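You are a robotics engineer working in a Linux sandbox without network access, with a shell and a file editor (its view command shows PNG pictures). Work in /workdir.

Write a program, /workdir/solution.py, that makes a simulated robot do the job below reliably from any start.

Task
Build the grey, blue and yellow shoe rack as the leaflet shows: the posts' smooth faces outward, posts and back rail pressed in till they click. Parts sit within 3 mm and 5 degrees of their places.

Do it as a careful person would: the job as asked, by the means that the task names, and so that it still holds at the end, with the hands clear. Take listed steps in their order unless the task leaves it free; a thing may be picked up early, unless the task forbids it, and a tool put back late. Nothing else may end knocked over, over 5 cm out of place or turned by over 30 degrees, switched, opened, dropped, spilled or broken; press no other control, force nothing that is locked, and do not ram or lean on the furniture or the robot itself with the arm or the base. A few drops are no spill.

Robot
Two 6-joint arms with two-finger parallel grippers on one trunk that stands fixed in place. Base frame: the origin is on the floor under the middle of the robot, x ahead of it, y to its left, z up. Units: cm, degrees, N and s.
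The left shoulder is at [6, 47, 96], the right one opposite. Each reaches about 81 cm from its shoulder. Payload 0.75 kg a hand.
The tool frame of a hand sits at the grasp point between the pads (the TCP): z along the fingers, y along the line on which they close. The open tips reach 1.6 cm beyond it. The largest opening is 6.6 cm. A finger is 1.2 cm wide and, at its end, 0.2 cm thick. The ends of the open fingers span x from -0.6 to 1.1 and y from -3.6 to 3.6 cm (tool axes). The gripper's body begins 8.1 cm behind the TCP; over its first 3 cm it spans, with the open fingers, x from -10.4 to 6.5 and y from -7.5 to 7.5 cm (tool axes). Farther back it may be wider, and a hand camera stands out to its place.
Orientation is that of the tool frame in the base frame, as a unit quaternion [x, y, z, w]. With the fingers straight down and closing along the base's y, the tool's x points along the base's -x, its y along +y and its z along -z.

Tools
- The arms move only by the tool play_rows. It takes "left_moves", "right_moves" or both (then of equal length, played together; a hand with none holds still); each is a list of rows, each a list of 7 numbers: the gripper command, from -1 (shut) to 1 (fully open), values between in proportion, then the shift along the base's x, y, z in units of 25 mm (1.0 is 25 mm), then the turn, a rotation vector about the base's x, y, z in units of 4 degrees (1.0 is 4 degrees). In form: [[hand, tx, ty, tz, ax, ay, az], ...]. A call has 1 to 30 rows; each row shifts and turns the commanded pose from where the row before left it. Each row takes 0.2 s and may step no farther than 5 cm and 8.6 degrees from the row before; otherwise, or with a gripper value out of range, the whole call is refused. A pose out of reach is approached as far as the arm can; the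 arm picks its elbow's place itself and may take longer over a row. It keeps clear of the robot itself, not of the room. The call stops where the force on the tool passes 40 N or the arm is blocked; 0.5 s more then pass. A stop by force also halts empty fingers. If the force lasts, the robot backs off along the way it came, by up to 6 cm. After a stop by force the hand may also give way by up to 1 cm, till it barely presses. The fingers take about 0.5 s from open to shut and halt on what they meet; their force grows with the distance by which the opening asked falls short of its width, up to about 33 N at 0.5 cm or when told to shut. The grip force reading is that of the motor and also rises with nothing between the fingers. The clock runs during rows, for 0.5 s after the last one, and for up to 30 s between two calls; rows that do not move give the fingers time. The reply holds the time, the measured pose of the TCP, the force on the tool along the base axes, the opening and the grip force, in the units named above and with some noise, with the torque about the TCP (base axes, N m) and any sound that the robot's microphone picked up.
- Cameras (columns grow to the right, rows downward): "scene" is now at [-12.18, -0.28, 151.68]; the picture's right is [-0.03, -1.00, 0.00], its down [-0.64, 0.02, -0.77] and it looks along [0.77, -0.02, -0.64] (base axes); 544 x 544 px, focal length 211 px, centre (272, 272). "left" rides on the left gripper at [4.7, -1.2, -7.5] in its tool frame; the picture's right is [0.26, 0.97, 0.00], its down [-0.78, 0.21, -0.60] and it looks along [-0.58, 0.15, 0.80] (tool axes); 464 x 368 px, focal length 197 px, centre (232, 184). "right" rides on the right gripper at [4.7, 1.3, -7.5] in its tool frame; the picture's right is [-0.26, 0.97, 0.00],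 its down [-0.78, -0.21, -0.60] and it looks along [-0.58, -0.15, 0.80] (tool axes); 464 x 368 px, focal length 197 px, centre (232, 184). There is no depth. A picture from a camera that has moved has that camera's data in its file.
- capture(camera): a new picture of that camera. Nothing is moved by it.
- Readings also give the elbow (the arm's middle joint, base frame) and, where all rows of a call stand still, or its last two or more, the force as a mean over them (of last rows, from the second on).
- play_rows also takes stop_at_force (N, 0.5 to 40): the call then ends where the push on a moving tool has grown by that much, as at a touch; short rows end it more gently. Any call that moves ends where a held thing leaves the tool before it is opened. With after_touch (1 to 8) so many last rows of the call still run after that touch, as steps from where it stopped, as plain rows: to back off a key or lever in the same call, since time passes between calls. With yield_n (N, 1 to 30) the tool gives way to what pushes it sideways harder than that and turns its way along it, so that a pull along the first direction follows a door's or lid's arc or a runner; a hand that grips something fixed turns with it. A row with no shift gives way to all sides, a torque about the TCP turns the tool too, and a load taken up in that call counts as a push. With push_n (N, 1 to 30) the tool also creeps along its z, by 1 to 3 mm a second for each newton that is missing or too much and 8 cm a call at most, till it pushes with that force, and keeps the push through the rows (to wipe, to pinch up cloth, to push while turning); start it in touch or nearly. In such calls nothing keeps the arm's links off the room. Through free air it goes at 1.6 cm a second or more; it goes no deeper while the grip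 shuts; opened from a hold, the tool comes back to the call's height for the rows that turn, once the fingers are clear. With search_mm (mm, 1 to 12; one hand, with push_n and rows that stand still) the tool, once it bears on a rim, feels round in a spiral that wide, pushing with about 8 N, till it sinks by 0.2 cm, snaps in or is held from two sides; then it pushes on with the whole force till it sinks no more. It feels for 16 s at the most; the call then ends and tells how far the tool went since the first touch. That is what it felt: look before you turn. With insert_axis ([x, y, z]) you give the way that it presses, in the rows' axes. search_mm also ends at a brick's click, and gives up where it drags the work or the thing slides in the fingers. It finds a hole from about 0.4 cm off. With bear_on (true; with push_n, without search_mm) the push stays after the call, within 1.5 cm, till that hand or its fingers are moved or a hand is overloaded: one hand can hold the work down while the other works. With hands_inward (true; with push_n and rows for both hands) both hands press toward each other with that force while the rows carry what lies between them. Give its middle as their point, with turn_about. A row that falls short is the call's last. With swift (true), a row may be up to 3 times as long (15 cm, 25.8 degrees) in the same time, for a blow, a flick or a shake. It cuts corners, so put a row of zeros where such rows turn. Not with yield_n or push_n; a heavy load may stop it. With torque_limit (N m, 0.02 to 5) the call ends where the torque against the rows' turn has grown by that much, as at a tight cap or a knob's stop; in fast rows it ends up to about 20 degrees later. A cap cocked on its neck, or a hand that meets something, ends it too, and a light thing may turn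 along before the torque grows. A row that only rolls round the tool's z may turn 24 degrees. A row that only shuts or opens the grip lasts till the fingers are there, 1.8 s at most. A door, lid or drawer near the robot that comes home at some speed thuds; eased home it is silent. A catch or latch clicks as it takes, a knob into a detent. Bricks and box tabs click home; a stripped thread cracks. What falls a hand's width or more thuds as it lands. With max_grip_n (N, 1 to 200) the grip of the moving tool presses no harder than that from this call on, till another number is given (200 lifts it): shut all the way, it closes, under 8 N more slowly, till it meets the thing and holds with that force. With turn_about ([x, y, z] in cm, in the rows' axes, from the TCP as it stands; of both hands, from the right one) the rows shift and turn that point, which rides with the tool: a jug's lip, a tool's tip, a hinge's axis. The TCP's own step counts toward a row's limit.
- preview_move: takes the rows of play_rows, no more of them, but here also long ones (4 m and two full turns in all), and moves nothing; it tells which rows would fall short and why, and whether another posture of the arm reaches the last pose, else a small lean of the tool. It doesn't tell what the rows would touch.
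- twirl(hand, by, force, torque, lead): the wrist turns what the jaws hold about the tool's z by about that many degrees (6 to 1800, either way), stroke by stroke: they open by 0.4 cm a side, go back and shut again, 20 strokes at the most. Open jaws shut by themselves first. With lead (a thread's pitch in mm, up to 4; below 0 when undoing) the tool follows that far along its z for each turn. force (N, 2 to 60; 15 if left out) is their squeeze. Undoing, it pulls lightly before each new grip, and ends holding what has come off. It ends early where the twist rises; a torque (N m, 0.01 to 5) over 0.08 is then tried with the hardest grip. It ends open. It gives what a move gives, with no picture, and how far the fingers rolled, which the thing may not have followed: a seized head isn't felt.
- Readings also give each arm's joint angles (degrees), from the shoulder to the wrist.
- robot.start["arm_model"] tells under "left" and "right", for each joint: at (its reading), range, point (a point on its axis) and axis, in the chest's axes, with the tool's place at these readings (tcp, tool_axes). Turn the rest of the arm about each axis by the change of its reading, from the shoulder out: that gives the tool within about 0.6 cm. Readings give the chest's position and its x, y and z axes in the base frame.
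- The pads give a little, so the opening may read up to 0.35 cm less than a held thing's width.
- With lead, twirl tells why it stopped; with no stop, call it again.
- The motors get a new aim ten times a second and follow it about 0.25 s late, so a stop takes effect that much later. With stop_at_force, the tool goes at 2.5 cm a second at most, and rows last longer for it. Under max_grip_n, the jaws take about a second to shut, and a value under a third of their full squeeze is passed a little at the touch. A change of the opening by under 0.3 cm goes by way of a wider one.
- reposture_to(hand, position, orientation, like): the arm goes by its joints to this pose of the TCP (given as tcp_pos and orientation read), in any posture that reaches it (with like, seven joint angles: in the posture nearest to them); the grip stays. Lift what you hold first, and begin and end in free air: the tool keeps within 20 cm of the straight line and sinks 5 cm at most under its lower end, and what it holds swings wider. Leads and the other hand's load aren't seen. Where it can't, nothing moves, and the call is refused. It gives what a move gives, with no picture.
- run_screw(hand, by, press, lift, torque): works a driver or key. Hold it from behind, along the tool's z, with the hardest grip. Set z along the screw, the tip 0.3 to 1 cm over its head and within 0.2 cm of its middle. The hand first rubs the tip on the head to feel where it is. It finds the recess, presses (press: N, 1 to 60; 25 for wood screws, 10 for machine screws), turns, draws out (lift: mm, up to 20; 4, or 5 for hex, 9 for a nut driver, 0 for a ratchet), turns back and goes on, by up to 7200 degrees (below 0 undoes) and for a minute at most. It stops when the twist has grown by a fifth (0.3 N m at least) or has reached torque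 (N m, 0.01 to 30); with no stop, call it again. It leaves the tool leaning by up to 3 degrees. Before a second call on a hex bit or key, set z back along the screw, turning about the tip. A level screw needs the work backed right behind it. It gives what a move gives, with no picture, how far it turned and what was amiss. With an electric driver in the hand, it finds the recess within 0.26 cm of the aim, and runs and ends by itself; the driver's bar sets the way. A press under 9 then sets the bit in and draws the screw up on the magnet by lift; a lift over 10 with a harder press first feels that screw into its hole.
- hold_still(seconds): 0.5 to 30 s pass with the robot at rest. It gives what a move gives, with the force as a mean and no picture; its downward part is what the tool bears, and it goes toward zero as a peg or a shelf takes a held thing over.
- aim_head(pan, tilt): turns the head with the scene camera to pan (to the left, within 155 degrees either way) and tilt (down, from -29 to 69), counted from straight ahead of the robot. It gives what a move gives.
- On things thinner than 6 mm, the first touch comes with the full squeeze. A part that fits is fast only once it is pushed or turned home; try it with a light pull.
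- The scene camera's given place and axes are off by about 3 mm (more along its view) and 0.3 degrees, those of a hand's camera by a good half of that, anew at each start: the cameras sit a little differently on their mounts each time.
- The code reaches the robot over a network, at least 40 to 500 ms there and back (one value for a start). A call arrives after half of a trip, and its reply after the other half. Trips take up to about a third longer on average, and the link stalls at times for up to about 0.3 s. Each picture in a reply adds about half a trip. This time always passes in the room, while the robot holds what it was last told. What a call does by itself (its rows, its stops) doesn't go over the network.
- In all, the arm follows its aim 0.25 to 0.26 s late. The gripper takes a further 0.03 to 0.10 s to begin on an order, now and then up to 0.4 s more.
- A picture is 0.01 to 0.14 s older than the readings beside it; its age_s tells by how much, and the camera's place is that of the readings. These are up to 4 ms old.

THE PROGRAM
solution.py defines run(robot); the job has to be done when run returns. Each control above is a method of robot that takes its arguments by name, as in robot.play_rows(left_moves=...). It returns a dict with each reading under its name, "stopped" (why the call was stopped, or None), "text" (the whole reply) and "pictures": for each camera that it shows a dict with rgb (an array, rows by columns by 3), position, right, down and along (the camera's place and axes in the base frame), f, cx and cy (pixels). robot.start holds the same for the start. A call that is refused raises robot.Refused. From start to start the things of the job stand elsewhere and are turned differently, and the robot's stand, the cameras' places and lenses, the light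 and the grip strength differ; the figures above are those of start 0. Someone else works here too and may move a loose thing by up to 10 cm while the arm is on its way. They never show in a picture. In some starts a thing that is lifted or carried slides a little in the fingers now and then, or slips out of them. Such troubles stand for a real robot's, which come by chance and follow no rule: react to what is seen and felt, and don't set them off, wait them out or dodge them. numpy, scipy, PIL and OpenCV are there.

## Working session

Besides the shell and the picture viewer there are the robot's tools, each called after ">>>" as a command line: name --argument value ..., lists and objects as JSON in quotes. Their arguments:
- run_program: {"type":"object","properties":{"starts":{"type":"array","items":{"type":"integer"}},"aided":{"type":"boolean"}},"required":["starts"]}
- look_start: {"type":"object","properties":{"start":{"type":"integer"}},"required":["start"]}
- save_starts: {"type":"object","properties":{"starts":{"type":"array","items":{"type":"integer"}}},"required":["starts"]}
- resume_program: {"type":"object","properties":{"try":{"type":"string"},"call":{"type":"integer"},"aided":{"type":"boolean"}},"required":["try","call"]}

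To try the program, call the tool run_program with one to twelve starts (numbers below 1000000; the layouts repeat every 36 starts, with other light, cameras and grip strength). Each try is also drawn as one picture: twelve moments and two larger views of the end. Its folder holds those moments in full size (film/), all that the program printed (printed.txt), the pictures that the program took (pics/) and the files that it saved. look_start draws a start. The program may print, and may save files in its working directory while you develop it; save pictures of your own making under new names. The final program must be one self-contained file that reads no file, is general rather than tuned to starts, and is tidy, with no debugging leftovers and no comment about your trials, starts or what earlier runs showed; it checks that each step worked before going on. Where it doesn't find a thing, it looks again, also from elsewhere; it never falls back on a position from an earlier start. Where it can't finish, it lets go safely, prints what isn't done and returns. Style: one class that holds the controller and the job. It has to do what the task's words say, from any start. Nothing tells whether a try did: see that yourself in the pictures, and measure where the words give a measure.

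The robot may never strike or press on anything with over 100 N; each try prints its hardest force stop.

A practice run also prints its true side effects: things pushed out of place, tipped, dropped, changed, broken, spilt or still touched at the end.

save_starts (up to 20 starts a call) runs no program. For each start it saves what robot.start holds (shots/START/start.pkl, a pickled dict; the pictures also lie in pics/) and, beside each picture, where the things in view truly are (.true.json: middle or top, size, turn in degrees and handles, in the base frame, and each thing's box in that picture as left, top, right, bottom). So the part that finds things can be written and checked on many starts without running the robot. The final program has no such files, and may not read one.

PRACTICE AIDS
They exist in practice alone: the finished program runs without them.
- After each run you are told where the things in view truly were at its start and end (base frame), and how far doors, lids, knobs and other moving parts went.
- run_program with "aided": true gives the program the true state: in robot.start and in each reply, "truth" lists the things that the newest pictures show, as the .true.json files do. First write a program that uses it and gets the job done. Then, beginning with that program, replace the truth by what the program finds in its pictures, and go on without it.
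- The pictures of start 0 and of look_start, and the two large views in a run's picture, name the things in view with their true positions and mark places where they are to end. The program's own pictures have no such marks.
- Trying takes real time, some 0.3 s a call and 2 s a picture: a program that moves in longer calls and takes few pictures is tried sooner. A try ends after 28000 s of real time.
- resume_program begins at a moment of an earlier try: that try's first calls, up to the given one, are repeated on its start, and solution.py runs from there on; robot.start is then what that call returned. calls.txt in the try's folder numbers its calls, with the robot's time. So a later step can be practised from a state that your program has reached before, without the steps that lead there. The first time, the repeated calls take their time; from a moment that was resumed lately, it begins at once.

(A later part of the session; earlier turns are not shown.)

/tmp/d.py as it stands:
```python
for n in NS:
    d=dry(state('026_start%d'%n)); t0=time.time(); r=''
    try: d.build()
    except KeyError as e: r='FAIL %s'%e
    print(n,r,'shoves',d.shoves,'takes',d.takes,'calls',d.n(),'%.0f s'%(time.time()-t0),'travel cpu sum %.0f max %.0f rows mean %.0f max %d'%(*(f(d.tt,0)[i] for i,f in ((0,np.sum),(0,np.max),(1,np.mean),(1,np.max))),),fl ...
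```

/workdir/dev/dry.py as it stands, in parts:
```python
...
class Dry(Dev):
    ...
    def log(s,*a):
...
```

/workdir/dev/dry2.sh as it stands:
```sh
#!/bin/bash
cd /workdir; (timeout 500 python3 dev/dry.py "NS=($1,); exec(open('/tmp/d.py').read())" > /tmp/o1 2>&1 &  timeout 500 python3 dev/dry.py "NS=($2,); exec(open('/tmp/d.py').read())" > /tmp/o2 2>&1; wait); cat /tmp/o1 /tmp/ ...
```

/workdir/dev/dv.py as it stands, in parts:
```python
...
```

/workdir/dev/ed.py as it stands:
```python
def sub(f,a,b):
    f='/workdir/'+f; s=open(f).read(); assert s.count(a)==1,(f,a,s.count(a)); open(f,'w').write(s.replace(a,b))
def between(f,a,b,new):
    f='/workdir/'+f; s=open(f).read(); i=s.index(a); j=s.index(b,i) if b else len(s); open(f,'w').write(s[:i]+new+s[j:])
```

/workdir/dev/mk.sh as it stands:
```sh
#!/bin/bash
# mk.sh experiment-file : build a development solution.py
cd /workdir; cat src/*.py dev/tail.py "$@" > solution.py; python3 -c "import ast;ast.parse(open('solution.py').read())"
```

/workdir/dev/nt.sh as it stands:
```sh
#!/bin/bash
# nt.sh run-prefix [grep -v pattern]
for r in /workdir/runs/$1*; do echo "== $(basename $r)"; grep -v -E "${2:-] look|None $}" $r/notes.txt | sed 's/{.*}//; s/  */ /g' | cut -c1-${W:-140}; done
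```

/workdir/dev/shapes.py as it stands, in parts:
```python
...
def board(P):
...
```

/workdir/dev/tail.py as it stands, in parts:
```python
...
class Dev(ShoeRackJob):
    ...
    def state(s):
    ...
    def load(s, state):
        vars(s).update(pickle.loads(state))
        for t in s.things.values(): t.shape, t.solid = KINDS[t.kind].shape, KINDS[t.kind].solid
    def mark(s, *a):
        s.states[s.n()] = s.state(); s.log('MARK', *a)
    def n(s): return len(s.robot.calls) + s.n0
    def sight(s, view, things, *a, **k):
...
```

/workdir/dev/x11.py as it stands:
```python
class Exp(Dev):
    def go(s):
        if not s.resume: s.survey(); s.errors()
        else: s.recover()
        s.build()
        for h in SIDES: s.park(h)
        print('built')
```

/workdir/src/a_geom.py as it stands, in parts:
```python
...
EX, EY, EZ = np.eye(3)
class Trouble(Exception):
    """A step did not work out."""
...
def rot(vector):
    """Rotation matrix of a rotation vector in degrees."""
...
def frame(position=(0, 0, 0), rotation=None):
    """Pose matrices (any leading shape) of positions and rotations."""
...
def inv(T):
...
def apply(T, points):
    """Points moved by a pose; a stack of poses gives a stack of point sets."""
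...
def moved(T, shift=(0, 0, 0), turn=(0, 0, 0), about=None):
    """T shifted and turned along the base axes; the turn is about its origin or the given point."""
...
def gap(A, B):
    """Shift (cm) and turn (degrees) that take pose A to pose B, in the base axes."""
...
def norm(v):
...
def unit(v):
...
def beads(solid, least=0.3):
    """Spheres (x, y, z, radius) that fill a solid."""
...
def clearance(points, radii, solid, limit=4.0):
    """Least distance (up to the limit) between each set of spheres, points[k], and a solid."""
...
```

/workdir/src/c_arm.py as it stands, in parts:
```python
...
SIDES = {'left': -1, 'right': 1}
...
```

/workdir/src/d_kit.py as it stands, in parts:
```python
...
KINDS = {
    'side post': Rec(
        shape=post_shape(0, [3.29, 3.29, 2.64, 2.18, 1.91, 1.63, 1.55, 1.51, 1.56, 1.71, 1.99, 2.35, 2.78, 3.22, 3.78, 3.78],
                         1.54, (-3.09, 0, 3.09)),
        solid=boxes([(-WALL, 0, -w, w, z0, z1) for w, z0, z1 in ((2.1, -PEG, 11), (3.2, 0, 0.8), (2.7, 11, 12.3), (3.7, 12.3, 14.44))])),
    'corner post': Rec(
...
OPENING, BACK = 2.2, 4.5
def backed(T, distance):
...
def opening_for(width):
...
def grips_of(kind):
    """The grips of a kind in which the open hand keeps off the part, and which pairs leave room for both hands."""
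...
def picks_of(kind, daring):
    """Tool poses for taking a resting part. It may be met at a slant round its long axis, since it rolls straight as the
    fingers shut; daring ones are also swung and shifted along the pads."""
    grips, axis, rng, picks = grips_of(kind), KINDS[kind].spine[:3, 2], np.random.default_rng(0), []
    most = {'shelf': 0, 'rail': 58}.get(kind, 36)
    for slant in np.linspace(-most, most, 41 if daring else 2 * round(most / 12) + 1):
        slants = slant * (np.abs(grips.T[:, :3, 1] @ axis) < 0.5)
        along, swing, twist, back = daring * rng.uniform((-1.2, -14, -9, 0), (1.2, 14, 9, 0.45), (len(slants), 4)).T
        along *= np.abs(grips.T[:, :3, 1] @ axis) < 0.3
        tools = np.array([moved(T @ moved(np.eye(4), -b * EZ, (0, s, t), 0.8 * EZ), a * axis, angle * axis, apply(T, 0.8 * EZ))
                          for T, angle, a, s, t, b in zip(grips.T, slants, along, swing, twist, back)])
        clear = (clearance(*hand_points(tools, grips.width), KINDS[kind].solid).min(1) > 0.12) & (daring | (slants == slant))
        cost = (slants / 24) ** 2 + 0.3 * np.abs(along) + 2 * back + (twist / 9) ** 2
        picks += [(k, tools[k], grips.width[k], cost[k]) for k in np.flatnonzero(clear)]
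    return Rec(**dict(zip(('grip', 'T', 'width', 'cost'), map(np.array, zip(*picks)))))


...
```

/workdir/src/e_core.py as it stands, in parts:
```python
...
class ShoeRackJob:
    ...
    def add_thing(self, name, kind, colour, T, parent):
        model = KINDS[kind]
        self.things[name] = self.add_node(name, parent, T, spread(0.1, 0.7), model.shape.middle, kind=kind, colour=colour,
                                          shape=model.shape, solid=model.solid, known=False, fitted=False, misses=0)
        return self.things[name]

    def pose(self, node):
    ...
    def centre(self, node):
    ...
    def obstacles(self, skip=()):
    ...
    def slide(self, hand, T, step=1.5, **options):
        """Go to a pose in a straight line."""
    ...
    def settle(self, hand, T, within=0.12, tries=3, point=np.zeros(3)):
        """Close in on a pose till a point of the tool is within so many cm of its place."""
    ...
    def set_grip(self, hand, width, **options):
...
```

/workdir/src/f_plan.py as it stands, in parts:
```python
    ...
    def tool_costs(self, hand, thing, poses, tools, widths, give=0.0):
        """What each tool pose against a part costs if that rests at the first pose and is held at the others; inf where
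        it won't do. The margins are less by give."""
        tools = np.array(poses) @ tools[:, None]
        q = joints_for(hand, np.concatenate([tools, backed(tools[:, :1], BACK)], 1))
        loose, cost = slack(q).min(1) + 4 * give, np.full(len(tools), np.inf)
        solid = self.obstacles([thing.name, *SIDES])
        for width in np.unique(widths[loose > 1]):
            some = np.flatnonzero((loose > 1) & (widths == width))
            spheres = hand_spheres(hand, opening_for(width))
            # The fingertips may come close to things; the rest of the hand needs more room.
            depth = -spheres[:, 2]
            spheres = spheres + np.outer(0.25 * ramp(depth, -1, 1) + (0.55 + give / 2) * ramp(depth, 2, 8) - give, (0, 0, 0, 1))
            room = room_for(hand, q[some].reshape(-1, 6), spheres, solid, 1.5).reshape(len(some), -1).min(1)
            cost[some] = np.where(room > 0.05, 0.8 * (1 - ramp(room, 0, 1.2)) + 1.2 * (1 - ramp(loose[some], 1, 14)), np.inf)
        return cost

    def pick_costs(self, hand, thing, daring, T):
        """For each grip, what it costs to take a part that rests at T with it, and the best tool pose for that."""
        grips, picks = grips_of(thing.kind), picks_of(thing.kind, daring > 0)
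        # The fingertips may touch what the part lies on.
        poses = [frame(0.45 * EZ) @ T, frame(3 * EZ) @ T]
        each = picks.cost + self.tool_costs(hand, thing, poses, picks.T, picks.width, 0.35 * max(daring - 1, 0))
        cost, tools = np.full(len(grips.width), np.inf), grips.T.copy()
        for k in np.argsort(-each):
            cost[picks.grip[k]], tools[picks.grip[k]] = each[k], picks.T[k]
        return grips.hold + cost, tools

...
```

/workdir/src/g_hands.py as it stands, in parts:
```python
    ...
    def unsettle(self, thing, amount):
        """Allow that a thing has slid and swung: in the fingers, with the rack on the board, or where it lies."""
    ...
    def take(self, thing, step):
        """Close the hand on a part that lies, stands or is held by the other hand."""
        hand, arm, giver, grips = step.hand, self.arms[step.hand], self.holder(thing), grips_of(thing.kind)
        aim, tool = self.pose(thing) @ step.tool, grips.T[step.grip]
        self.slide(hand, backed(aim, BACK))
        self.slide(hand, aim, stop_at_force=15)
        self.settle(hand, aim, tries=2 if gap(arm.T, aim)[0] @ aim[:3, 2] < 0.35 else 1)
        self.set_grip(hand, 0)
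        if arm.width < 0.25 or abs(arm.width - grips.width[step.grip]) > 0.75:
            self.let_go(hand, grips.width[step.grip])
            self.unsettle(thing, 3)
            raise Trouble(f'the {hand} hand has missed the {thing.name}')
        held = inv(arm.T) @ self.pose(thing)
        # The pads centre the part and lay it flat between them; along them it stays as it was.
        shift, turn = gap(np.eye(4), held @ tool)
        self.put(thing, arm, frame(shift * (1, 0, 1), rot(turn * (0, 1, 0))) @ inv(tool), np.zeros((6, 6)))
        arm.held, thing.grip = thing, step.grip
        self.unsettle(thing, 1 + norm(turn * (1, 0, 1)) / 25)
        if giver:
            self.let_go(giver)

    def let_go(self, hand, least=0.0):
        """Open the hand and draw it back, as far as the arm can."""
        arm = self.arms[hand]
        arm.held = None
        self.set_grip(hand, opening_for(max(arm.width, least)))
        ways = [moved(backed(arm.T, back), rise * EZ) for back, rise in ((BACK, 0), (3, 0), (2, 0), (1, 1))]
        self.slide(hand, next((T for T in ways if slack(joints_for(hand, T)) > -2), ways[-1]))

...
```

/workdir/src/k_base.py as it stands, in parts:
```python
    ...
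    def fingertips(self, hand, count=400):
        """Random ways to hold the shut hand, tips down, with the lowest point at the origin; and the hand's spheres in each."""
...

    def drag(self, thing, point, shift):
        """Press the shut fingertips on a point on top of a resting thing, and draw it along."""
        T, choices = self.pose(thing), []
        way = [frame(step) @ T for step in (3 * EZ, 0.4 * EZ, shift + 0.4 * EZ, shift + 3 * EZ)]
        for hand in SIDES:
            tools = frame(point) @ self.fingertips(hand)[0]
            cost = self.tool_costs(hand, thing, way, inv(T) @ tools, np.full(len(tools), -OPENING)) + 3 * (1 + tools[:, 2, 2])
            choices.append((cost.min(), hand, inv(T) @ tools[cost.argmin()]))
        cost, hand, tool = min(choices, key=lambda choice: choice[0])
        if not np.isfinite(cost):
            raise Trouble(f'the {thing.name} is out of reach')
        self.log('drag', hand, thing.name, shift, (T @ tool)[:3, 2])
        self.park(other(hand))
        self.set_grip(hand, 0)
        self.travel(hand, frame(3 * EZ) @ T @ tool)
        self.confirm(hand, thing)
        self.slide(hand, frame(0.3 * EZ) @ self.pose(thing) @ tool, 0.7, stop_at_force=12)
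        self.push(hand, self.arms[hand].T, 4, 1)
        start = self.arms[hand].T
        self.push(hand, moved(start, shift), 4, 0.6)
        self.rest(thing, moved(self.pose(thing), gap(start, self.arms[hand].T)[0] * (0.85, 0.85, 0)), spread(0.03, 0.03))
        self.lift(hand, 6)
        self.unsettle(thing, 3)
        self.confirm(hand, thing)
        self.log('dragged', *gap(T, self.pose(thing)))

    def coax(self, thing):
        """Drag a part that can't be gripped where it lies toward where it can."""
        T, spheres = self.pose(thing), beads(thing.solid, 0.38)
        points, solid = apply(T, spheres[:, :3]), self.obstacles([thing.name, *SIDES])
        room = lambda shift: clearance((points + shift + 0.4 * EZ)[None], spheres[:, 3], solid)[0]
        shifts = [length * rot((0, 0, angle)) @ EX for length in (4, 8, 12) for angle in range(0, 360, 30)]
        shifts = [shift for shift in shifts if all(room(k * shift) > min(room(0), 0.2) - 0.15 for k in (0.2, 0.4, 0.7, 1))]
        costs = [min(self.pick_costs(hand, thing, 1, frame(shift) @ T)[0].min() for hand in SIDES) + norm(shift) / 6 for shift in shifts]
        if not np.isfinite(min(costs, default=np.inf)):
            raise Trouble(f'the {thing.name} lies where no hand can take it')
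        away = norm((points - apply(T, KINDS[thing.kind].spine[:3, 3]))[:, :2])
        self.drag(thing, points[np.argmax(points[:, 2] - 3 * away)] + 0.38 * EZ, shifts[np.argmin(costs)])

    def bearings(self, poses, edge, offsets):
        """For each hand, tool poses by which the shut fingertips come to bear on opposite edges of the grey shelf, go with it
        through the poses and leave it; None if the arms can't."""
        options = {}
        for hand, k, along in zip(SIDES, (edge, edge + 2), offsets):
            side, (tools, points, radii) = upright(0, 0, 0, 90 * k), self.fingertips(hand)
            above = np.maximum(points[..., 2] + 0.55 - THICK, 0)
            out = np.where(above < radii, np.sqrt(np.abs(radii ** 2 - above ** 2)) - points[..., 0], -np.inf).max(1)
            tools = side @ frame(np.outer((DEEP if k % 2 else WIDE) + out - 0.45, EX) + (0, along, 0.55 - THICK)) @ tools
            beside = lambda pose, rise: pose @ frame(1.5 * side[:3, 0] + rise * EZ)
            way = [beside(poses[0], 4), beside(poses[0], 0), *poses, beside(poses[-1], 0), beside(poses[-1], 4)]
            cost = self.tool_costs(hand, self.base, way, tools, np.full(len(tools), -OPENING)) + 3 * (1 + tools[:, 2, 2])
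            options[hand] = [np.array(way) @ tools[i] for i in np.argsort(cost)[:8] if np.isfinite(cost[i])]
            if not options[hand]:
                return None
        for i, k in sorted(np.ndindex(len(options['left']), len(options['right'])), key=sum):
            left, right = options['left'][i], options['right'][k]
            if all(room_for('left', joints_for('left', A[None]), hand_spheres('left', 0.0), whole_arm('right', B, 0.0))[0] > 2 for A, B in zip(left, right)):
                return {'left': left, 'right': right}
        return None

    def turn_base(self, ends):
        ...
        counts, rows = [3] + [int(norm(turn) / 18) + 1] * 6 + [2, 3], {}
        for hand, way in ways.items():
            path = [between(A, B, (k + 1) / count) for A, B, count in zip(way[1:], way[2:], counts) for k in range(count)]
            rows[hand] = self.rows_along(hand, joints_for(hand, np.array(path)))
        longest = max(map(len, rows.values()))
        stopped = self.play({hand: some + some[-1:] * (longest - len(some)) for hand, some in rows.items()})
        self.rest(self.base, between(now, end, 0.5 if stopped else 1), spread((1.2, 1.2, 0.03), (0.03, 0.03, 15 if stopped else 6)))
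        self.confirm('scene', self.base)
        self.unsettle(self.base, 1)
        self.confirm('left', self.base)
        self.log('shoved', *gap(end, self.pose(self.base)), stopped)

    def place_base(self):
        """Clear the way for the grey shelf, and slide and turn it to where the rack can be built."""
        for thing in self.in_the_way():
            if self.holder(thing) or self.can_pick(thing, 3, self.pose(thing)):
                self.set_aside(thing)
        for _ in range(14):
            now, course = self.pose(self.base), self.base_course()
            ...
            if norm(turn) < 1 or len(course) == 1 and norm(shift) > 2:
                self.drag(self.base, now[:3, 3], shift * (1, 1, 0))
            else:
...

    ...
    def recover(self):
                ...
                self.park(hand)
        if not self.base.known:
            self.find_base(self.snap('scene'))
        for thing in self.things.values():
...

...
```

```bash
cd /workdir; cat > /tmp/e.py <<'E'
exec(open('/workdir/dev/ed.py').read())
between('src/k_base.py',"    def drag(","        self.log('drag'",'''    def drag(self, thing, points, shifts):
        """Press the shut fingertips on one of some points on top of a resting thing, and draw it along by the first shift that can be made."""
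        T = self.pose(thing)
        for shift in shifts:
            way, choices = [frame(step) @ T for step in (3 * EZ, 0.4 * EZ, shift + 0.4 * EZ, shift + 3 * EZ)], []
            for hand in SIDES:
                tools = frame(np.array(points)[:, None]) @ self.fingertips(hand)[0]
                tools = tools.reshape(-1, 4, 4)
                cost = self.tool_costs(hand, thing, way, inv(T) @ tools, np.full(len(tools), -OPENING)) + 3 * (1 + tools[:, 2, 2])
                cost += 0.15 * norm(np.cross(apply(tools, 1.6 * EZ) - self.centre(thing), unit(shift)))
                choices.append((cost.min(), hand, inv(T) @ tools[cost.argmin()]))
            cost, hand, tool = min(choices, key=lambda choice: choice[0])
            if np.isfinite(cost):
                break
        else:
            raise Trouble(f'the {thing.name} lies where no hand can move it')
''')
between('src/k_base.py',"        if not np.isfinite(min(costs, default","    def bearings(",'''        tops = [points[np.argmax(points[:, 2] - 3 * norm((points - spot)[:, :2]))] + 0.38 * EZ
                for spot in apply(T @ KINDS[thing.kind].spine, np.outer((-5, -2.5, 0, 2.5, 5), EZ))]
        self.drag(thing, tops, [shifts[k] for k in np.argsort(costs) if np.isfinite(costs[k])])

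''')
sub('src/k_base.py',"self.drag(self.base, now[:3, 3], shift * (1, 1, 0))","self.drag(self.base, [now[:3, 3] + k * unit(shift) * (1, 1, 0) for k in (0, 4)], [k * shift * (1, 1, 0) for k in (1, 0.5)])")
E
python3 /tmp/e.py; dev/mk.sh dev/x11.py; dev/dry2.sh 26 11
```

```text
Traceback (most recent call last):
  File "/workdir/dev/dry.py", line 47, in <module>
    t_=time.time(); exec(sys.argv[1]); print('%.1f s'%(time.time()-t_))
                    ~~~~^^^^^^^^^^^^^
  File "<string>", line 1, in <module>
  File "<string>", line 3, in <module>
  File "solution.py", line 2171, in build
    self.persist(self.place_base, lambda: self.base.fitted)
    ~~~~~~~~~~~~^^^^^^^^^^^^^^^^^^^^^^^^^^^^^^^^^^^^^^^^^^^
  File "solution.py", line 2162, in persist
    step()
    ~~~~^^
  File "solution.py", line 2275, in place_base
    def place_base(s): s.mark('base'); super().place_base()
                                       ~~~~~~~~~~~~~~~~~~^^
  File "solution.py", line 2110, in place_base
    self.drag(self.base, [now[:3, 3] + k * unit(shift) * (1, 1, 0) for k in (0, 4)], [k * shift * (1, 1, 0) for k in (1, 0.5)])
    ~~~~~~~~~^^^^^^^^^^^^^^^^^^^^^^^^^^^^^^^^^^^^^^^^^^^^^^^^^^^^^^^^^^^^^^^^^^^^^^^^^^^^^^^^^^^^^^^^^^^^^^^^^^^^^^^^^^^^^^^^^^
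  File "/workdir/dev/dry.py", line 34, in drag
    def drag(s,*c): s.shoves+=10; super().drag(*c)
                                  ~~~~~~~~~~~~^^^^
  File "solution.py", line 2005, in drag
    cost += 0.15 * norm(np.cross(apply(tools, 1.6 * EZ) - self.centre(thing), unit(shift)))
ValueError: non-broadcastable output operand with shape (652,) doesn't match the broadcast shape (652,652)
Traceback (most recent call last):
  File "/workdir/dev/dry.py", line 47, in <module>
    t_=time.time(); exec(sys.argv[1]); print('%.1f s'%(time.time()-t_))
                    ~~~~^^^^^^^^^^^^^
  File "<string>", line 1, in <module>
  File "<string>", line 3, in <module>
  File "solution.py", line 2171, in build
    self.persist(self.place_base, lambda: self.base.fitted)
    ~~~~~~~~~~~~^^^^^^^^^^^^^^^^^^^^^^^^^^^^^^^^^^^^^^^^^^^
  File "solution.py", line 2162, in persist
    step()
    ~~~~^^
  File "solution.py", line 2275, in place_base
    def place_base(s): s.mark('base'); super().place_base()
                                       ~~~~~~~~~~~~~~~~~~^^
  File "solution.py", line 2110, in place_base
    self.drag(self.base, [now[:3, 3] + k * unit(shift) * (1, 1, 0) for k in (0, 4)], [k * shift * (1, 1, 0) for k in (1, 0.5)])
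    ~~~~~~~~~^^^^^^^^^^^^^^^^^^^^^^^^^^^^^^^^^^^^^^^^^^^^^^^^^^^^^^^^^^^^^^^^^^^^^^^^^^^^^^^^^^^^^^^^^^^^^^^^^^^^^^^^^^^^^^^^^^
  File "/workdir/dev/dry.py", line 34, in drag
    def drag(s,*c): s.shoves+=10; super().drag(*c)
                                  ~~~~~~~~~~~~^^^^
  File "solution.py", line 2005, in drag
    cost += 0.15 * norm(np.cross(apply(tools, 1.6 * EZ) - self.centre(thing), unit(shift)))
ValueError: non-broadcastable output operand with shape (630,) doesn't match the broadcast shape (630,630)
```

>>> run_program --starts '[3,33,17,20]' --aided true

```text
start 3: the program ran to its end; ended at 70 s after 27 calls; force stops 0; side effects: none; picture: runs/028_start3/film.png
truly, at the start (base frame, cm): grey rack shelf middle [45.0, -10.0, 75.7], turned 84.0 degrees; grey corner post middle [34.1, -32.2, 83.1], turned -89.0 degrees; grey corner post middle [34.3, -41.2, 83.1], turned -89.0 degrees; grey side post middle [34.1, 9.6, 83.1], turned -89.0 degrees; grey side post middle [33.9, 18.6, 83.1], turned -89.0 degrees; blue rack shelf middle [40.2, 28.9, 88.0], turned 1.0 degrees; blue corner post middle [45.1, -32.0, 83.1], turned -89.0 degrees; blue corner post middle [45.3, -41.0, 83.1], turned -89.0 degrees; blue side post middle [45.1, 9.9, 83.1], turned -89.0 degrees; blue side post middle [44.9, 18.9, 83.1], turned -89.0 degrees; yellow rack shelf middle [42.1, -52.1, 88.0], turned 1.0 degrees; yellow back rail middle [55.9, -37.8, 77.9], turned -89.0 degrees; rack parts board middle [45.1, -11.5, 76.9], turned -89.0 degrees; green football shirt middle [39.6, 44.7, 77.0], its own corners (two of the hem, then the upper outer ends) [[36.1, 45.8, 74.1], [37.1, 51.6, 74.2], [35.2, 47.9, 76.3], [43.1, 44.7, 74.1]], the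 middle of its top edge [43.0, 51.1, 74.2], 21% lying open
truly, at the end (base frame, cm): grey rack shelf middle [45.0, -10.0, 75.7], turned 84.0 degrees; grey corner post middle [34.1, -32.2, 83.1], turned -89.0 degrees; grey corner post middle [34.3, -41.2, 83.1], turned -89.0 degrees; grey side post middle [34.1, 9.6, 83.1], turned -89.0 degrees; grey side post middle [33.9, 18.6, 83.1], turned -89.0 degrees; blue rack shelf middle [40.2, 28.9, 88.0], turned 1.0 degrees; blue corner post middle [45.1, -32.0, 83.1], turned -89.0 degrees; blue corner post middle [45.3, -41.0, 83.1], turned -89.0 degrees; blue side post middle [45.1, 9.9, 83.1], turned -89.0 degrees; blue side post middle [44.9, 18.9, 83.1], turned -89.0 degrees; yellow rack shelf middle [42.1, -52.1, 88.0], turned 1.0 degrees; yellow back rail middle [55.9, -37.8, 77.9], turned -89.0 degrees; green football shirt middle [39.6, 44.7, 77.0], its own corners (two of the hem, then the upper outer ends) [[36.1, 45.8, 74.1], [37.1, 51.6, 74.2], [35.2, 47.9, 76.3], [43.1, 44.7, 74.1]], the middle of its top edge [43.0, 51.1, 74.2], 21% lying open
ValueError: non-broadcastable output operand with shape (632,) doesn't match the broadcast shape (632,632)
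cpu 3 s, 27 calls, time 70

start 33: the program ran to its end; ended at 92 s after 31 calls; force stops 0; side effects: none; picture: runs/028_start33/film.png
truly, at the start (base frame, cm): grey rack shelf middle [48.5, 9.1, 75.7], turned -91.0 degrees; grey corner post middle [36.1, -11.1, 83.1], turned -91.0 degrees; grey corner post middle [35.9, -20.1, 83.1], turned -91.0 degrees; grey side post middle [37.8, 30.7, 83.1], turned -91.0 degrees; grey side post middle [38.0, 39.7, 83.1], turned -91.0 degrees; blue rack shelf middle [44.7, 49.7, 88.0], turned -1.0 degrees; blue corner post middle [47.1, -11.3, 83.1], turned -91.0 degrees; blue corner post middle [46.9, -20.3, 83.1], turned -91.0 degrees; blue side post middle [48.8, 30.5, 83.1], turned -91.0 degrees; blue side post middle [49.0, 39.5, 83.1], turned -91.0 degrees; yellow rack shelf middle [43.3, -31.3, 88.0], turned -1.0 degrees; yellow back rail middle [64.2, -22.5, 77.9], turned 99.0 degrees; rack parts board middle [48.0, 9.1, 76.9], turned -91.0 degrees; green football shirt middle [39.6, 64.7, 77.0], its own corners (two of the hem, then the upper outer ends) [[36.1, 65.8, 74.1], [37.1, 71.6, 74.2], [35.2, 67.9, 76.3], [43.1, 64.7, 74.1]], the middle of its top edge [43.0, 71.0, 74.2], 21% lying open; shoe rack leaflet middle [79.2, 35.5, 87.3], turned -88.0 degrees
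truly, at the end (base frame, cm): grey rack shelf middle [48.5, 9.1, 75.7], turned -91.0 degrees; grey corner post middle [36.1, -11.1, 83.1], turned -91.0 degrees; grey corner post middle [35.9, -20.1, 83.1], turned -91.0 degrees; grey side post middle [37.8, 30.7, 83.1], turned -91.0 degrees; grey side post middle [38.0, 39.7, 83.1], turned -91.0 degrees; blue rack shelf middle [44.7, 49.7, 88.0], turned -1.0 degrees; blue corner post middle [47.1, -11.3, 83.1], turned -91.0 degrees; blue corner post middle [46.9, -20.3, 83.1], turned -91.0 degrees; blue side post middle [48.8, 30.5, 83.1], turned -91.0 degrees; blue side post middle [49.0, 39.5, 83.1], turned -91.0 degrees; yellow rack shelf middle [43.3, -31.3, 88.0], turned -1.0 degrees; yellow back rail middle [64.2, -22.5, 77.9], turned 99.0 degrees; rack parts board middle [48.0, 9.1, 76.9], turned -91.0 degrees
ValueError: non-broadcastable output operand with shape (650,) doesn't match the broadcast shape (650,650)
cpu 7 s, 31 calls, time 91

start 17: the program ran to its end; ended at 62 s after 24 calls; force stops 0; side effects: none; picture: runs/028_start17/film.png
truly, at the start (base frame, cm): grey rack shelf middle [40.2, 14.0, 75.7], turned -176.0 degrees; grey corner post middle [32.7, -11.4, 83.1], turned -90.0 degrees; grey corner post middle [32.7, -20.4, 83.1], turned -90.0 degrees; grey side post middle [33.7, 30.4, 83.1], turned -90.0 degrees; grey side post middle [33.7, 39.4, 83.1], turned -90.0 degrees; blue rack shelf middle [40.2, 49.5, 88.0], turned 0.0 degrees; blue corner post middle [43.7, -11.4, 83.1], turned -90.0 degrees; blue corner post middle [43.7, -20.4, 83.1], turned -90.0 degrees; blue side post middle [44.7, 30.4, 83.1], turned -90.0 degrees; blue side post middle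 [44.7, 39.4, 83.1], turned -90.0 degrees; yellow rack shelf middle [40.2, -31.5, 88.0], turned 0.0 degrees; yellow back rail middle [54.4, -17.5, 77.9], turned -90.0 degrees; rack parts board middle [44.2, 9.0, 76.9], turned -90.0 degrees; green football shirt middle [39.6, 64.7, 77.0], its own corners (two of the hem, then the upper outer ends) [[36.1, 65.8, 74.1], [37.1, 71.6, 74.2], [35.2, 67.9, 76.3], [43.1, 64.7, 74.1]], the middle of its top edge [43.0, 71.0, 74.2], 21% lying open; green football shirt middle [59.4, 69.3, 77.0], its own corners (two of the hem, then the upper outer ends) [[62.9, 68.2, 74.1], [61.9, 62.4, 74.2], [63.8, 66.1, 76.3], [55.9, 69.3, 74.1]], the middle of its top edge [56.0, 63.0, 74.2], 21% lying open
truly, at the end (base frame, cm): grey rack shelf middle [40.2, 14.0, 75.7], turned -176.0 degrees; grey corner post middle [32.7, -11.4, 83.1], turned -90.0 degrees; grey corner post middle [32.7, -20.4, 83.1], turned -90.0 degrees; grey side post middle [33.7, 30.4, 83.1], turned -90.0 degrees; grey side post middle [33.7, 39.4, 83.1], turned -90.0 degrees; blue rack shelf middle [40.2, 49.5, 88.0], turned 0.0 degrees; blue corner post middle [43.7, -11.4, 83.1], turned -90.0 degrees; blue corner post middle [43.7, -20.4, 83.1], turned -90.0 degrees; blue side post middle [44.7, 30.4, 83.1], turned -90.0 degrees; blue side post middle [44.7, 39.4, 83.1], turned -90.0 degrees; yellow rack shelf middle [40.2, -31.5, 88.0], turned 0.0 degrees; yellow back rail middle [54.4, -17.5, 77.9], turned -90.0 degrees
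ValueError: non-broadcastable output operand with shape (624,) doesn't match the broadcast shape (624,624)
cpu 3 s, 24 calls, time 62

start 20: the program ran to its end; ended at 185 s after 75 calls; force stops 0; side effects: none; picture: runs/028_start20/film.png
truly, at the start (base frame, cm): grey rack shelf middle [41.3, -8.3, 75.7], turned 91.0 degrees; grey corner post middle [35.1, -29.3, 83.1], turned -92.0 degrees; grey corner post middle [34.8, -38.3, 83.1], turned -92.0 degrees; grey side post middle [37.6, 12.4, 83.1], turned -92.0 degrees; grey side post middle [37.9, 21.4, 83.1], turned -92.0 degrees; blue rack shelf middle [44.7, 31.3, 88.0], turned -2.0 degrees; blue corner post middle [43.0, -23.6, 76.8], turned -90.0 degrees; blue corner post middle [46.5, -39.0, 78.5], turned 12.0 degrees; blue side post middle [48.6, 12.1, 83.1], turned -92.0 degrees; blue side post middle [48.9, 21.1, 83.1], turned -92.0 degrees; yellow rack shelf middle [42.0, -49.6, 88.0], turned -2.0 degrees; yellow back rail middle [63.8, -40.2, 76.7], turned 92.0 degrees; rack parts board middle [47.3, -9.3, 76.9], turned -92.0 degrees
truly, at the end (base frame, cm): grey rack shelf middle [41.1, -7.3, 75.7], turned 92.0 degrees; grey corner post middle [35.1, -29.3, 83.1], turned -92.0 degrees; grey corner post middle [34.8, -38.3, 83.1], turned -92.0 degrees; grey side post middle [37.6, 12.4, 83.1], turned -92.0 degrees; grey side post middle [37.9, 21.4, 83.1], turned -92.0 degrees; blue rack shelf middle [44.7, 31.3, 88.0], turned -2.0 degrees; blue corner post middle [51.4, -75.5, 75.9], turned -178.0 degrees; blue corner post middle [46.5, -39.1, 78.5], turned 12.0 degrees; blue side post middle [48.6, 12.0, 83.1], turned -92.0 degrees; blue side post middle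 [48.9, 21.0, 83.1], turned -92.0 degrees; yellow rack shelf middle [42.0, -49.7, 88.0], turned -2.0 degrees; yellow back rail middle [63.8, -40.2, 76.7], turned 92.0 degrees; green football shirt middle [39.6, 44.7, 77.0], its own corners (two of the hem, then the upper outer ends) [[36.1, 45.8, 74.1], [37.1, 51.6, 74.2], [35.2, 47.9, 76.3], [43.1, 44.7, 74.1]], the middle of its top edge [43.0, 51.0, 74.2], 21% lying open
ValueError: non-broadcastable output operand with shape (628,) doesn't match the broadcast shape (628,628)
cpu 24 s, 75 calls, time 185
```

```bash
cd /workdir; cat > /tmp/e.py <<'E'
exec(open('/workdir/dev/ed.py').read())
sub('src/k_base.py',"np.cross(apply(tools, 1.6 * EZ) - self.centre(thing), unit(shift))","np.cross(backed(tools, -1.6)[:, :3, 3] - self.centre(thing), unit(shift))")
E
python3 /tmp/e.py; dev/mk.sh dev/x11.py; dev/dry2.sh 26 11; W=210 dev/nt.sh 028_start20 "holder|lines"
```

```text
   [57] take right grey corner post 2 [-1.6  0.   6. ] [ 1.  0. -0.] 3.6 at [ 51. -75.  76.] [ 0.  0. -1.]
   [61] plan 7.1 r(-2,0,6|1.0 0.0 -0.0 w4) > l(-0,0,12|0.0 0.0 -1.0 w1)
   [66] take left grey corner post 2 [-0.4  0.  12.5] [ 0.  0. -1.] 0.8 at [47.  2. 95.] [ 0.9 -0.4 -0.2]
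   [71] plan 4.0 l(-0,0,12|0.0 0.0 -1.0 w1)
   [71] MARK press grey corner post 2
   [85] MARK mount grey corner post 1
   [85] TROUBLE the grey corner post 1 lies where no hand can move it
    ['persist', '<lambda>', 'mount', 'mount', 'fetch', 'coax', 'drag', 'drag']
26 FAIL 'the grey corner post 1 lies where no hand can move it' shoves 32 takes 4 calls 85 12 s travel cpu sum 2 max 0 rows mean 30 max 76
12.2 s
11  shoves 22 takes 20 calls 330 22 s travel cpu sum 8 max 1 rows mean 28 max 88
22.4 s
== 028_start20
[6] orient 0.97/0.95 0.49/0.11 0.74/0.24 0.54/0.31
[24] orient 0.91/0.87 0.44/0.11 0.65/0.11 0.48/0.27
[28] found blue corner post 1 [ -4.45 -14.4 0.99] 0.80/0.92/0.8 0.84/0.84/0.9
[32] found blue corner post 2 [ -0.01 -29.83 2.57] 0.89/1.01/0.7 0.72/0.60/0.7
[36] found yellow rail [ 16.58 -33.45 1.11] 0.87/0.87/0.8
[36] ERR blue corner post 1 0.2 tilt 89/90 yaw -7/-90
[36] ERR blue corner post 2 0.3 tilt 90/90 yaw 102/12
[36] ERR yellow rail 0.1 tilt 90/90 yaw 92/92
[36] MARK base
[36] MARK aside blue corner post 1
[39] look right blue corner post 1 n129 s0.89 d[-0.1, 0.0, 0.0, 1.8, 0.0, -0.1]
[39] take right blue corner post 1 [-2.2 -2.6 12.5] [ 0.7 0.7 -0. ] 0.8 at [ 49. -26. 77.] [-0.1 0.4 -0.9]
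[41] play right stopped in row 5 (right hand): the force on the tool changed by as much as was asked; the commanded pose now lies on the row's line, as far along as the tool got
[45] width 3.02
[45] TROUBLE the right hand has missed the blue corner post 1
[45] MARK recover
[46] MARK base
[46] MARK aside blue corner post 1
[49] look right blue corner post 1 n115 s0.86 d[0.2, -0.2, 0.1, 5.1, 5.0, 2.0]
[49] take right blue corner post 1 [-2.2 -2.6 12.5] [ 0.7 0.7 -0. ] 0.8 at [ 49. -26. 77.] [-0.2 0.4 -0.9]
[51] play right stopped in row 4 (right hand): the force on the tool changed by as much as was asked; the commanded pose now lies on the row's line, as far along as the tool got
[55] width 3.0
[55] TROUBLE the right hand has missed the blue corner post 1
[55] MARK recover
[56] MARK base
[56] MARK aside blue corner post 1
[59] look right blue corner post 1 n293 s0.84 d[-2.0, 0.5, -0.0, 2.0, -5.0, 1.8]
[62] look right blue corner post 1 n112 s0.91 d[-0.0, 0.0, 0.0, 0.0, -0.1, -0.1]
[62] take right blue corner post 1 [-2.2 -2.6 12.5] [ 0.7 0.7 -0. ] 0.8 at [ 47. -25. 77.] [-0.2 0.2 -1. ]
[67] width 0.87
[69] look right blue corner post 1 n105 s0.97 d[0.2, -0.2, 0.1, 1.5, 0.5, 3.2]
[75] look right blue corner post 1 n130 s0.95 d[-0.0, 0.0, 0.0, -1.1, 0.1, -2.2]
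[75] Traceback (most recent call last):
 File "solution.py", line 2311, in run
 job.go()
 ~~~~~~^^
 File "solution.py", line 2319, in go
 s.build()
 ~~~~~~~^^
 File "solution.py", line 2171, in build
 self.persist(self.place_base, lambda: self.base.fitted)
 ~~~~~~~~~~~~^^^^^^^^^^^^^^^^^^^^^^^^^^^^^^^^^^^^^^^^^^^
 File "solution.py", line 2162, in persist
 step()
 ~~~~^^
 File "solution.py", line 2275, in place_base
 def place_base(s): s.mark('base'); super().place_base()
 ~~~~~~~~~~~~~~~~~~^^
 File "solution.py", line 2110, in place_base
 self.drag(self.base, [now[:3, 3] + k * unit(shift) * (1, 1, 0) for k in (0, 4)], [k * shift * (1, 1, 0) for k in (1, 0.5)])
 ~~~~~~~~~^^^^^^^^^^^^^^^^^^^^^^^^^^^^^^^^^^^^^^^^^^^^^^^^^^^^^^^^^^^^^^^^^^^^^^^^^^^^^^^^^^^^^^^^^^^^^^^^^^^^^^^^^^^^^^^^^^
 File "solution.py", line 2005, in drag
 cost += 0.15 * norm(np.cross(apply(tools, 1.6 * EZ) - self.centre(thing), unit(shift)))
ValueError: non-broadcastable output operand with shape (628,) doesn't match the broadcast shape (628,628)
```

```bash
cd /workdir; python3 dev/dv.py 028_start20 39,49,59,62,69,75 3; python3 - <<'E'
import pickle,sys,types,numpy as np
exec(open('/workdir/dev/fake.py').read().split("if __name__")[0])
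np.set_printoptions(precision=2,suppress=True,linewidth=170)
L=pickle.load(open('/workdir/runs/028_start20/log.pkl','rb'))
for i in range(38,52):
    n,k,r=L['calls'][i]
    if n=='play_rows': print(i+1,len(k['right_moves']),np.array(r['right_tcp_pos']),np.array(r['right_ft_force']),r['right_width'],r['right_gripper_force'])
E
```

```text
40 4 [ 49.11 -27.73  81.26] [1.6 1.3 1.5] 3.02 0.1
41 6 [ 48.86 -26.44  78.54] [3.2 1.7 0.5] 2.95 0.1
42 3 [ 49.05 -26.41  78.51] [-11.4  -6.4  17.5] 2.95 0.0
43 2 [ 48.71 -26.16  77.44] [-6.3 -2.8  2.3] 0.0 23.7
44 2 [ 48.57 -25.61  77.64] [1.6 2.  1.8] 2.95 0.1
45 6 [ 48.94 -28.07  81.34] [-0.6 -0.3 -5.2] 3.02 0.0
46 16 [ 26.4  -40.26 116.93] [3.4 0.7 0.7] 3.02 0.0
47 2 [ 26.39 -40.27 116.94] [3.1 0.3 0.3] 3.02 0.0
48 16 [ 48.38 -27.73  80.65] [-4.4 -0.1  1.8] 3.02 0.0
50 5 [ 49.6  -28.03  80.78] [-9.1 -1.4  0.8] 3.02 0.1
51 6 [ 49.4  -26.65  78.58] [4.1 1.5 0.4] 2.97 0.0
52 4 [ 49.41 -26.66  78.54] [-1.1 -3.7 19.8] 2.96 0.1
```

View /tmp/m.png

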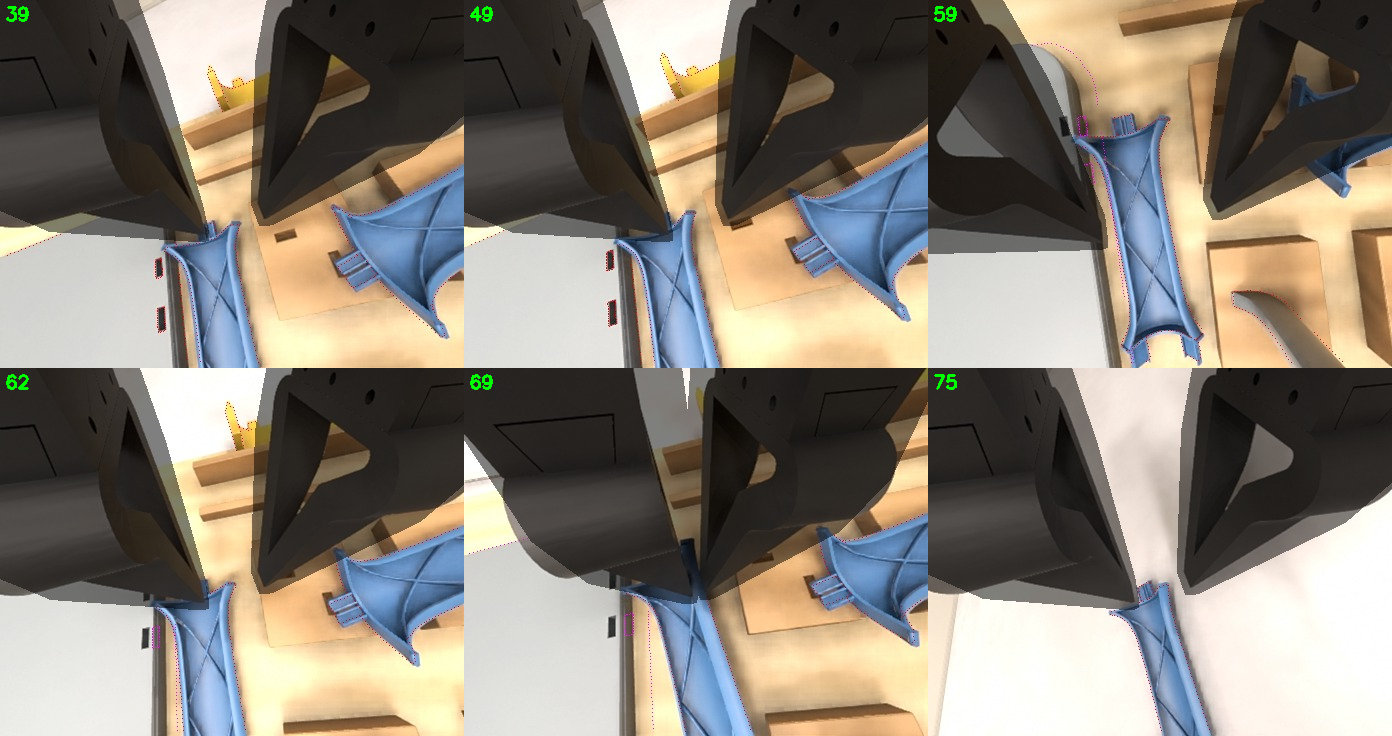

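```bash
cd /workdir; cat > /tmp/e.py <<'E'
exec(open('/workdir/dev/ed.py').read())
sub('src/f_plan.py',"np.concatenate([tools, backed(tools[:, :1], BACK)], 1)","np.concatenate([tools, *[backed(tools[:, :1], back) for back in (1.2, 2.6, BACK)]], 1)")
sub('src/f_plan.py',"poses = [frame(0.45 * EZ) @ T, frame(3 * EZ) @ T]","poses = [frame(0.4 * EZ) @ T, frame(3 * EZ) @ T]")
sub('src/f_plan.py',"        return grips.hold + cost, tools","        return grips.hold + cost + 2.5 * np.bincount(thing.failed_grips, minlength=len(cost)), tools")
sub('src/e_core.py',"fitted=False, misses=0)","fitted=False, misses=0,\n                                          failed_grips=np.zeros(0, int))")
sub('src/d_kit.py',"along, swing, twist, back = daring * rng.uniform((-1.2, -14, -9, 0), (1.2, 14, 9, 0.45), (len(slants), 4)).T","along, swing, twist, aside, back = daring * rng.uniform((-1.2, -14, -9, -0.6, 0), (1.2, 14, 9, 0.6, 0.45), (len(slants), 5)).T")
sub('src/d_kit.py',"moved(np.eye(4), -b * EZ, (0, s, t), 0.8 * EZ)","moved(np.eye(4), (0, y, -b), (0, s, t), 0.8 * EZ)")
sub('src/d_kit.py',"for T, angle, a, s, t, b in zip(grips.T, slants, along, swing, twist, back)])","for T, angle, a, s, t, y, b in zip(grips.T, slants, along, swing, twist, aside, back)])")
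sub('src/d_kit.py',"KINDS[kind].solid).min(1) > 0.12) & (daring","KINDS[kind].solid).min(1) > 0.15) & (daring")
sub('src/d_kit.py',"+ 2 * back + (twist / 9) ** 2","+ 2 * back + (twist / 9) ** 2 + 2 * aside ** 2")
between('src/g_hands.py',"        aim, tool = self.pose(thing) @ step.tool","        held = inv(arm.T)",'''        aim, tool, width = self.pose(thing) @ step.tool, grips.T[step.grip], grips.width[step.grip]
        self.settle(hand, backed(aim, BACK - 0.5), 0.2, 2)
        stopped = self.slide(hand, aim, stop_at_force=15)
        if not stopped:
            self.settle(hand, aim, tries=2 if gap(arm.T, aim)[0] @ aim[:3, 2] < 0.3 else 1)
        if gap(arm.T, aim)[0] @ aim[:3, 2] < 0.8:
            self.set_grip(hand, 0)
        if arm.grip > -1 or arm.width < 0.25 or abs(arm.width - width) > 0.75:
            self.let_go(hand, width)
            self.unsettle(thing, 3)
            thing.failed_grips = np.append(thing.failed_grips, [step.grip, step.grip ^ 1])
            raise Trouble(f'the {hand} hand has missed the {thing.name}')
''')
sub('src/g_hands.py','''    def let_go(self, hand, least=0.0):''','''    def let_go(self, hand, width=0.0):''')
sub('src/g_hands.py',"        self.set_grip(hand, opening_for(max(arm.width, least)))\n","        if arm.grip == -1:\n            self.set_grip(hand, opening_for(max(arm.width, width)))\n")
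sub('src/k_base.py',"        if not self.base.known:\n","        self.unsettle(self.base, 1)\n        if not self.base.known:\n")
sub('dev/tail.py',"        for t in s.things.values(): t.shape, t.solid = KINDS[t.kind].shape, KINDS[t.kind].solid\n","        for t in s.things.values():\n            t.shape, t.solid = KINDS[t.kind].shape, KINDS[t.kind].solid\n            vars(t).setdefault('failed_grips', np.zeros(0, int)); vars(t).setdefault('misses', 0)\n")
E
python3 /tmp/e.py; dev/mk.sh dev/x11.py; cat > /tmp/t2.py <<'E'
g=[grips_of(k) for k in ('corner post','side post','rail','shelf')]
print([np.allclose(x.T[::2,:3,3],x.T[1::2,:3,3]) if len(x.T)%2==0 else 'odd' for x in g])
j=state('026_start26'); th=j.things['grey corner post 1']; T=j.pose(th); print(j.board.T[:3,3],j.centre(th),apply(T,th.shape.V)[:,2].min())
spheres = beads(th.solid, 0.38); points, solid = apply(T, spheres[:, :3]), j.obstacles([th.name, *SIDES])
room = lambda shift: clearance((points + shift + 0.4 * EZ)[None], spheres[:, 3], solid)[0]
print(room(0))
for L in (4,8,12,16):
  for a in range(180,361,30):
    s=L*rot((0,0,a))@EX; print('%.1f/%.1f'%(min(room(k*s) for k in (.2,.4,.7,1)),min(j.pick_costs(h,th,1,frame(s)@T)[0].min() for h in SIDES)),end='  ')
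  print()
for z in (-5,0,5):
    p=apply(T@KINDS[th.kind].spine,[0,0,z])+.3*EZ; tools=frame(p)@j.fingertips('right',3000)[0]
    print(p,[np.isfinite(j.tool_costs('right',th,[frame(u*EZ) for u in us],tools,np.full(len(tools),-OPENING))).sum() for us in ((3,),(.4,),(3,.4))])
E
timeout 300 python3 dev/plan.py "exec(open('/tmp/t2.py').read())"
```

```text
['odd', False, False, False]
[52.8  -6.32 74.92] [ 73.43 -36.14  75.21] 73.98843330223015
0.37944672
-0.6/inf  -0.6/inf  -0.6/inf  0.3/4.5  0.4/inf  0.4/inf  0.4/inf  
-0.7/inf  -0.6/inf  -0.6/7.0  0.3/3.6  0.4/inf  0.4/inf  0.4/inf  
-0.7/6.3  -0.7/6.8  -0.6/3.9  0.2/inf  0.4/5.1  0.4/inf  0.4/inf  
-1.2/6.3  -1.2/inf  -0.7/3.6  0.2/inf  0.4/inf  0.4/inf  0.4/inf  
[ 72.75 -31.3   74.89] [np.int64(130), np.int64(6), np.int64(6)]
[ 73.46 -36.24  74.89] [np.int64(85), np.int64(5), np.int64(5)]
[ 74.17 -41.19  74.89] [np.int64(30), np.int64(0), np.int64(0)]
8.4 s
```

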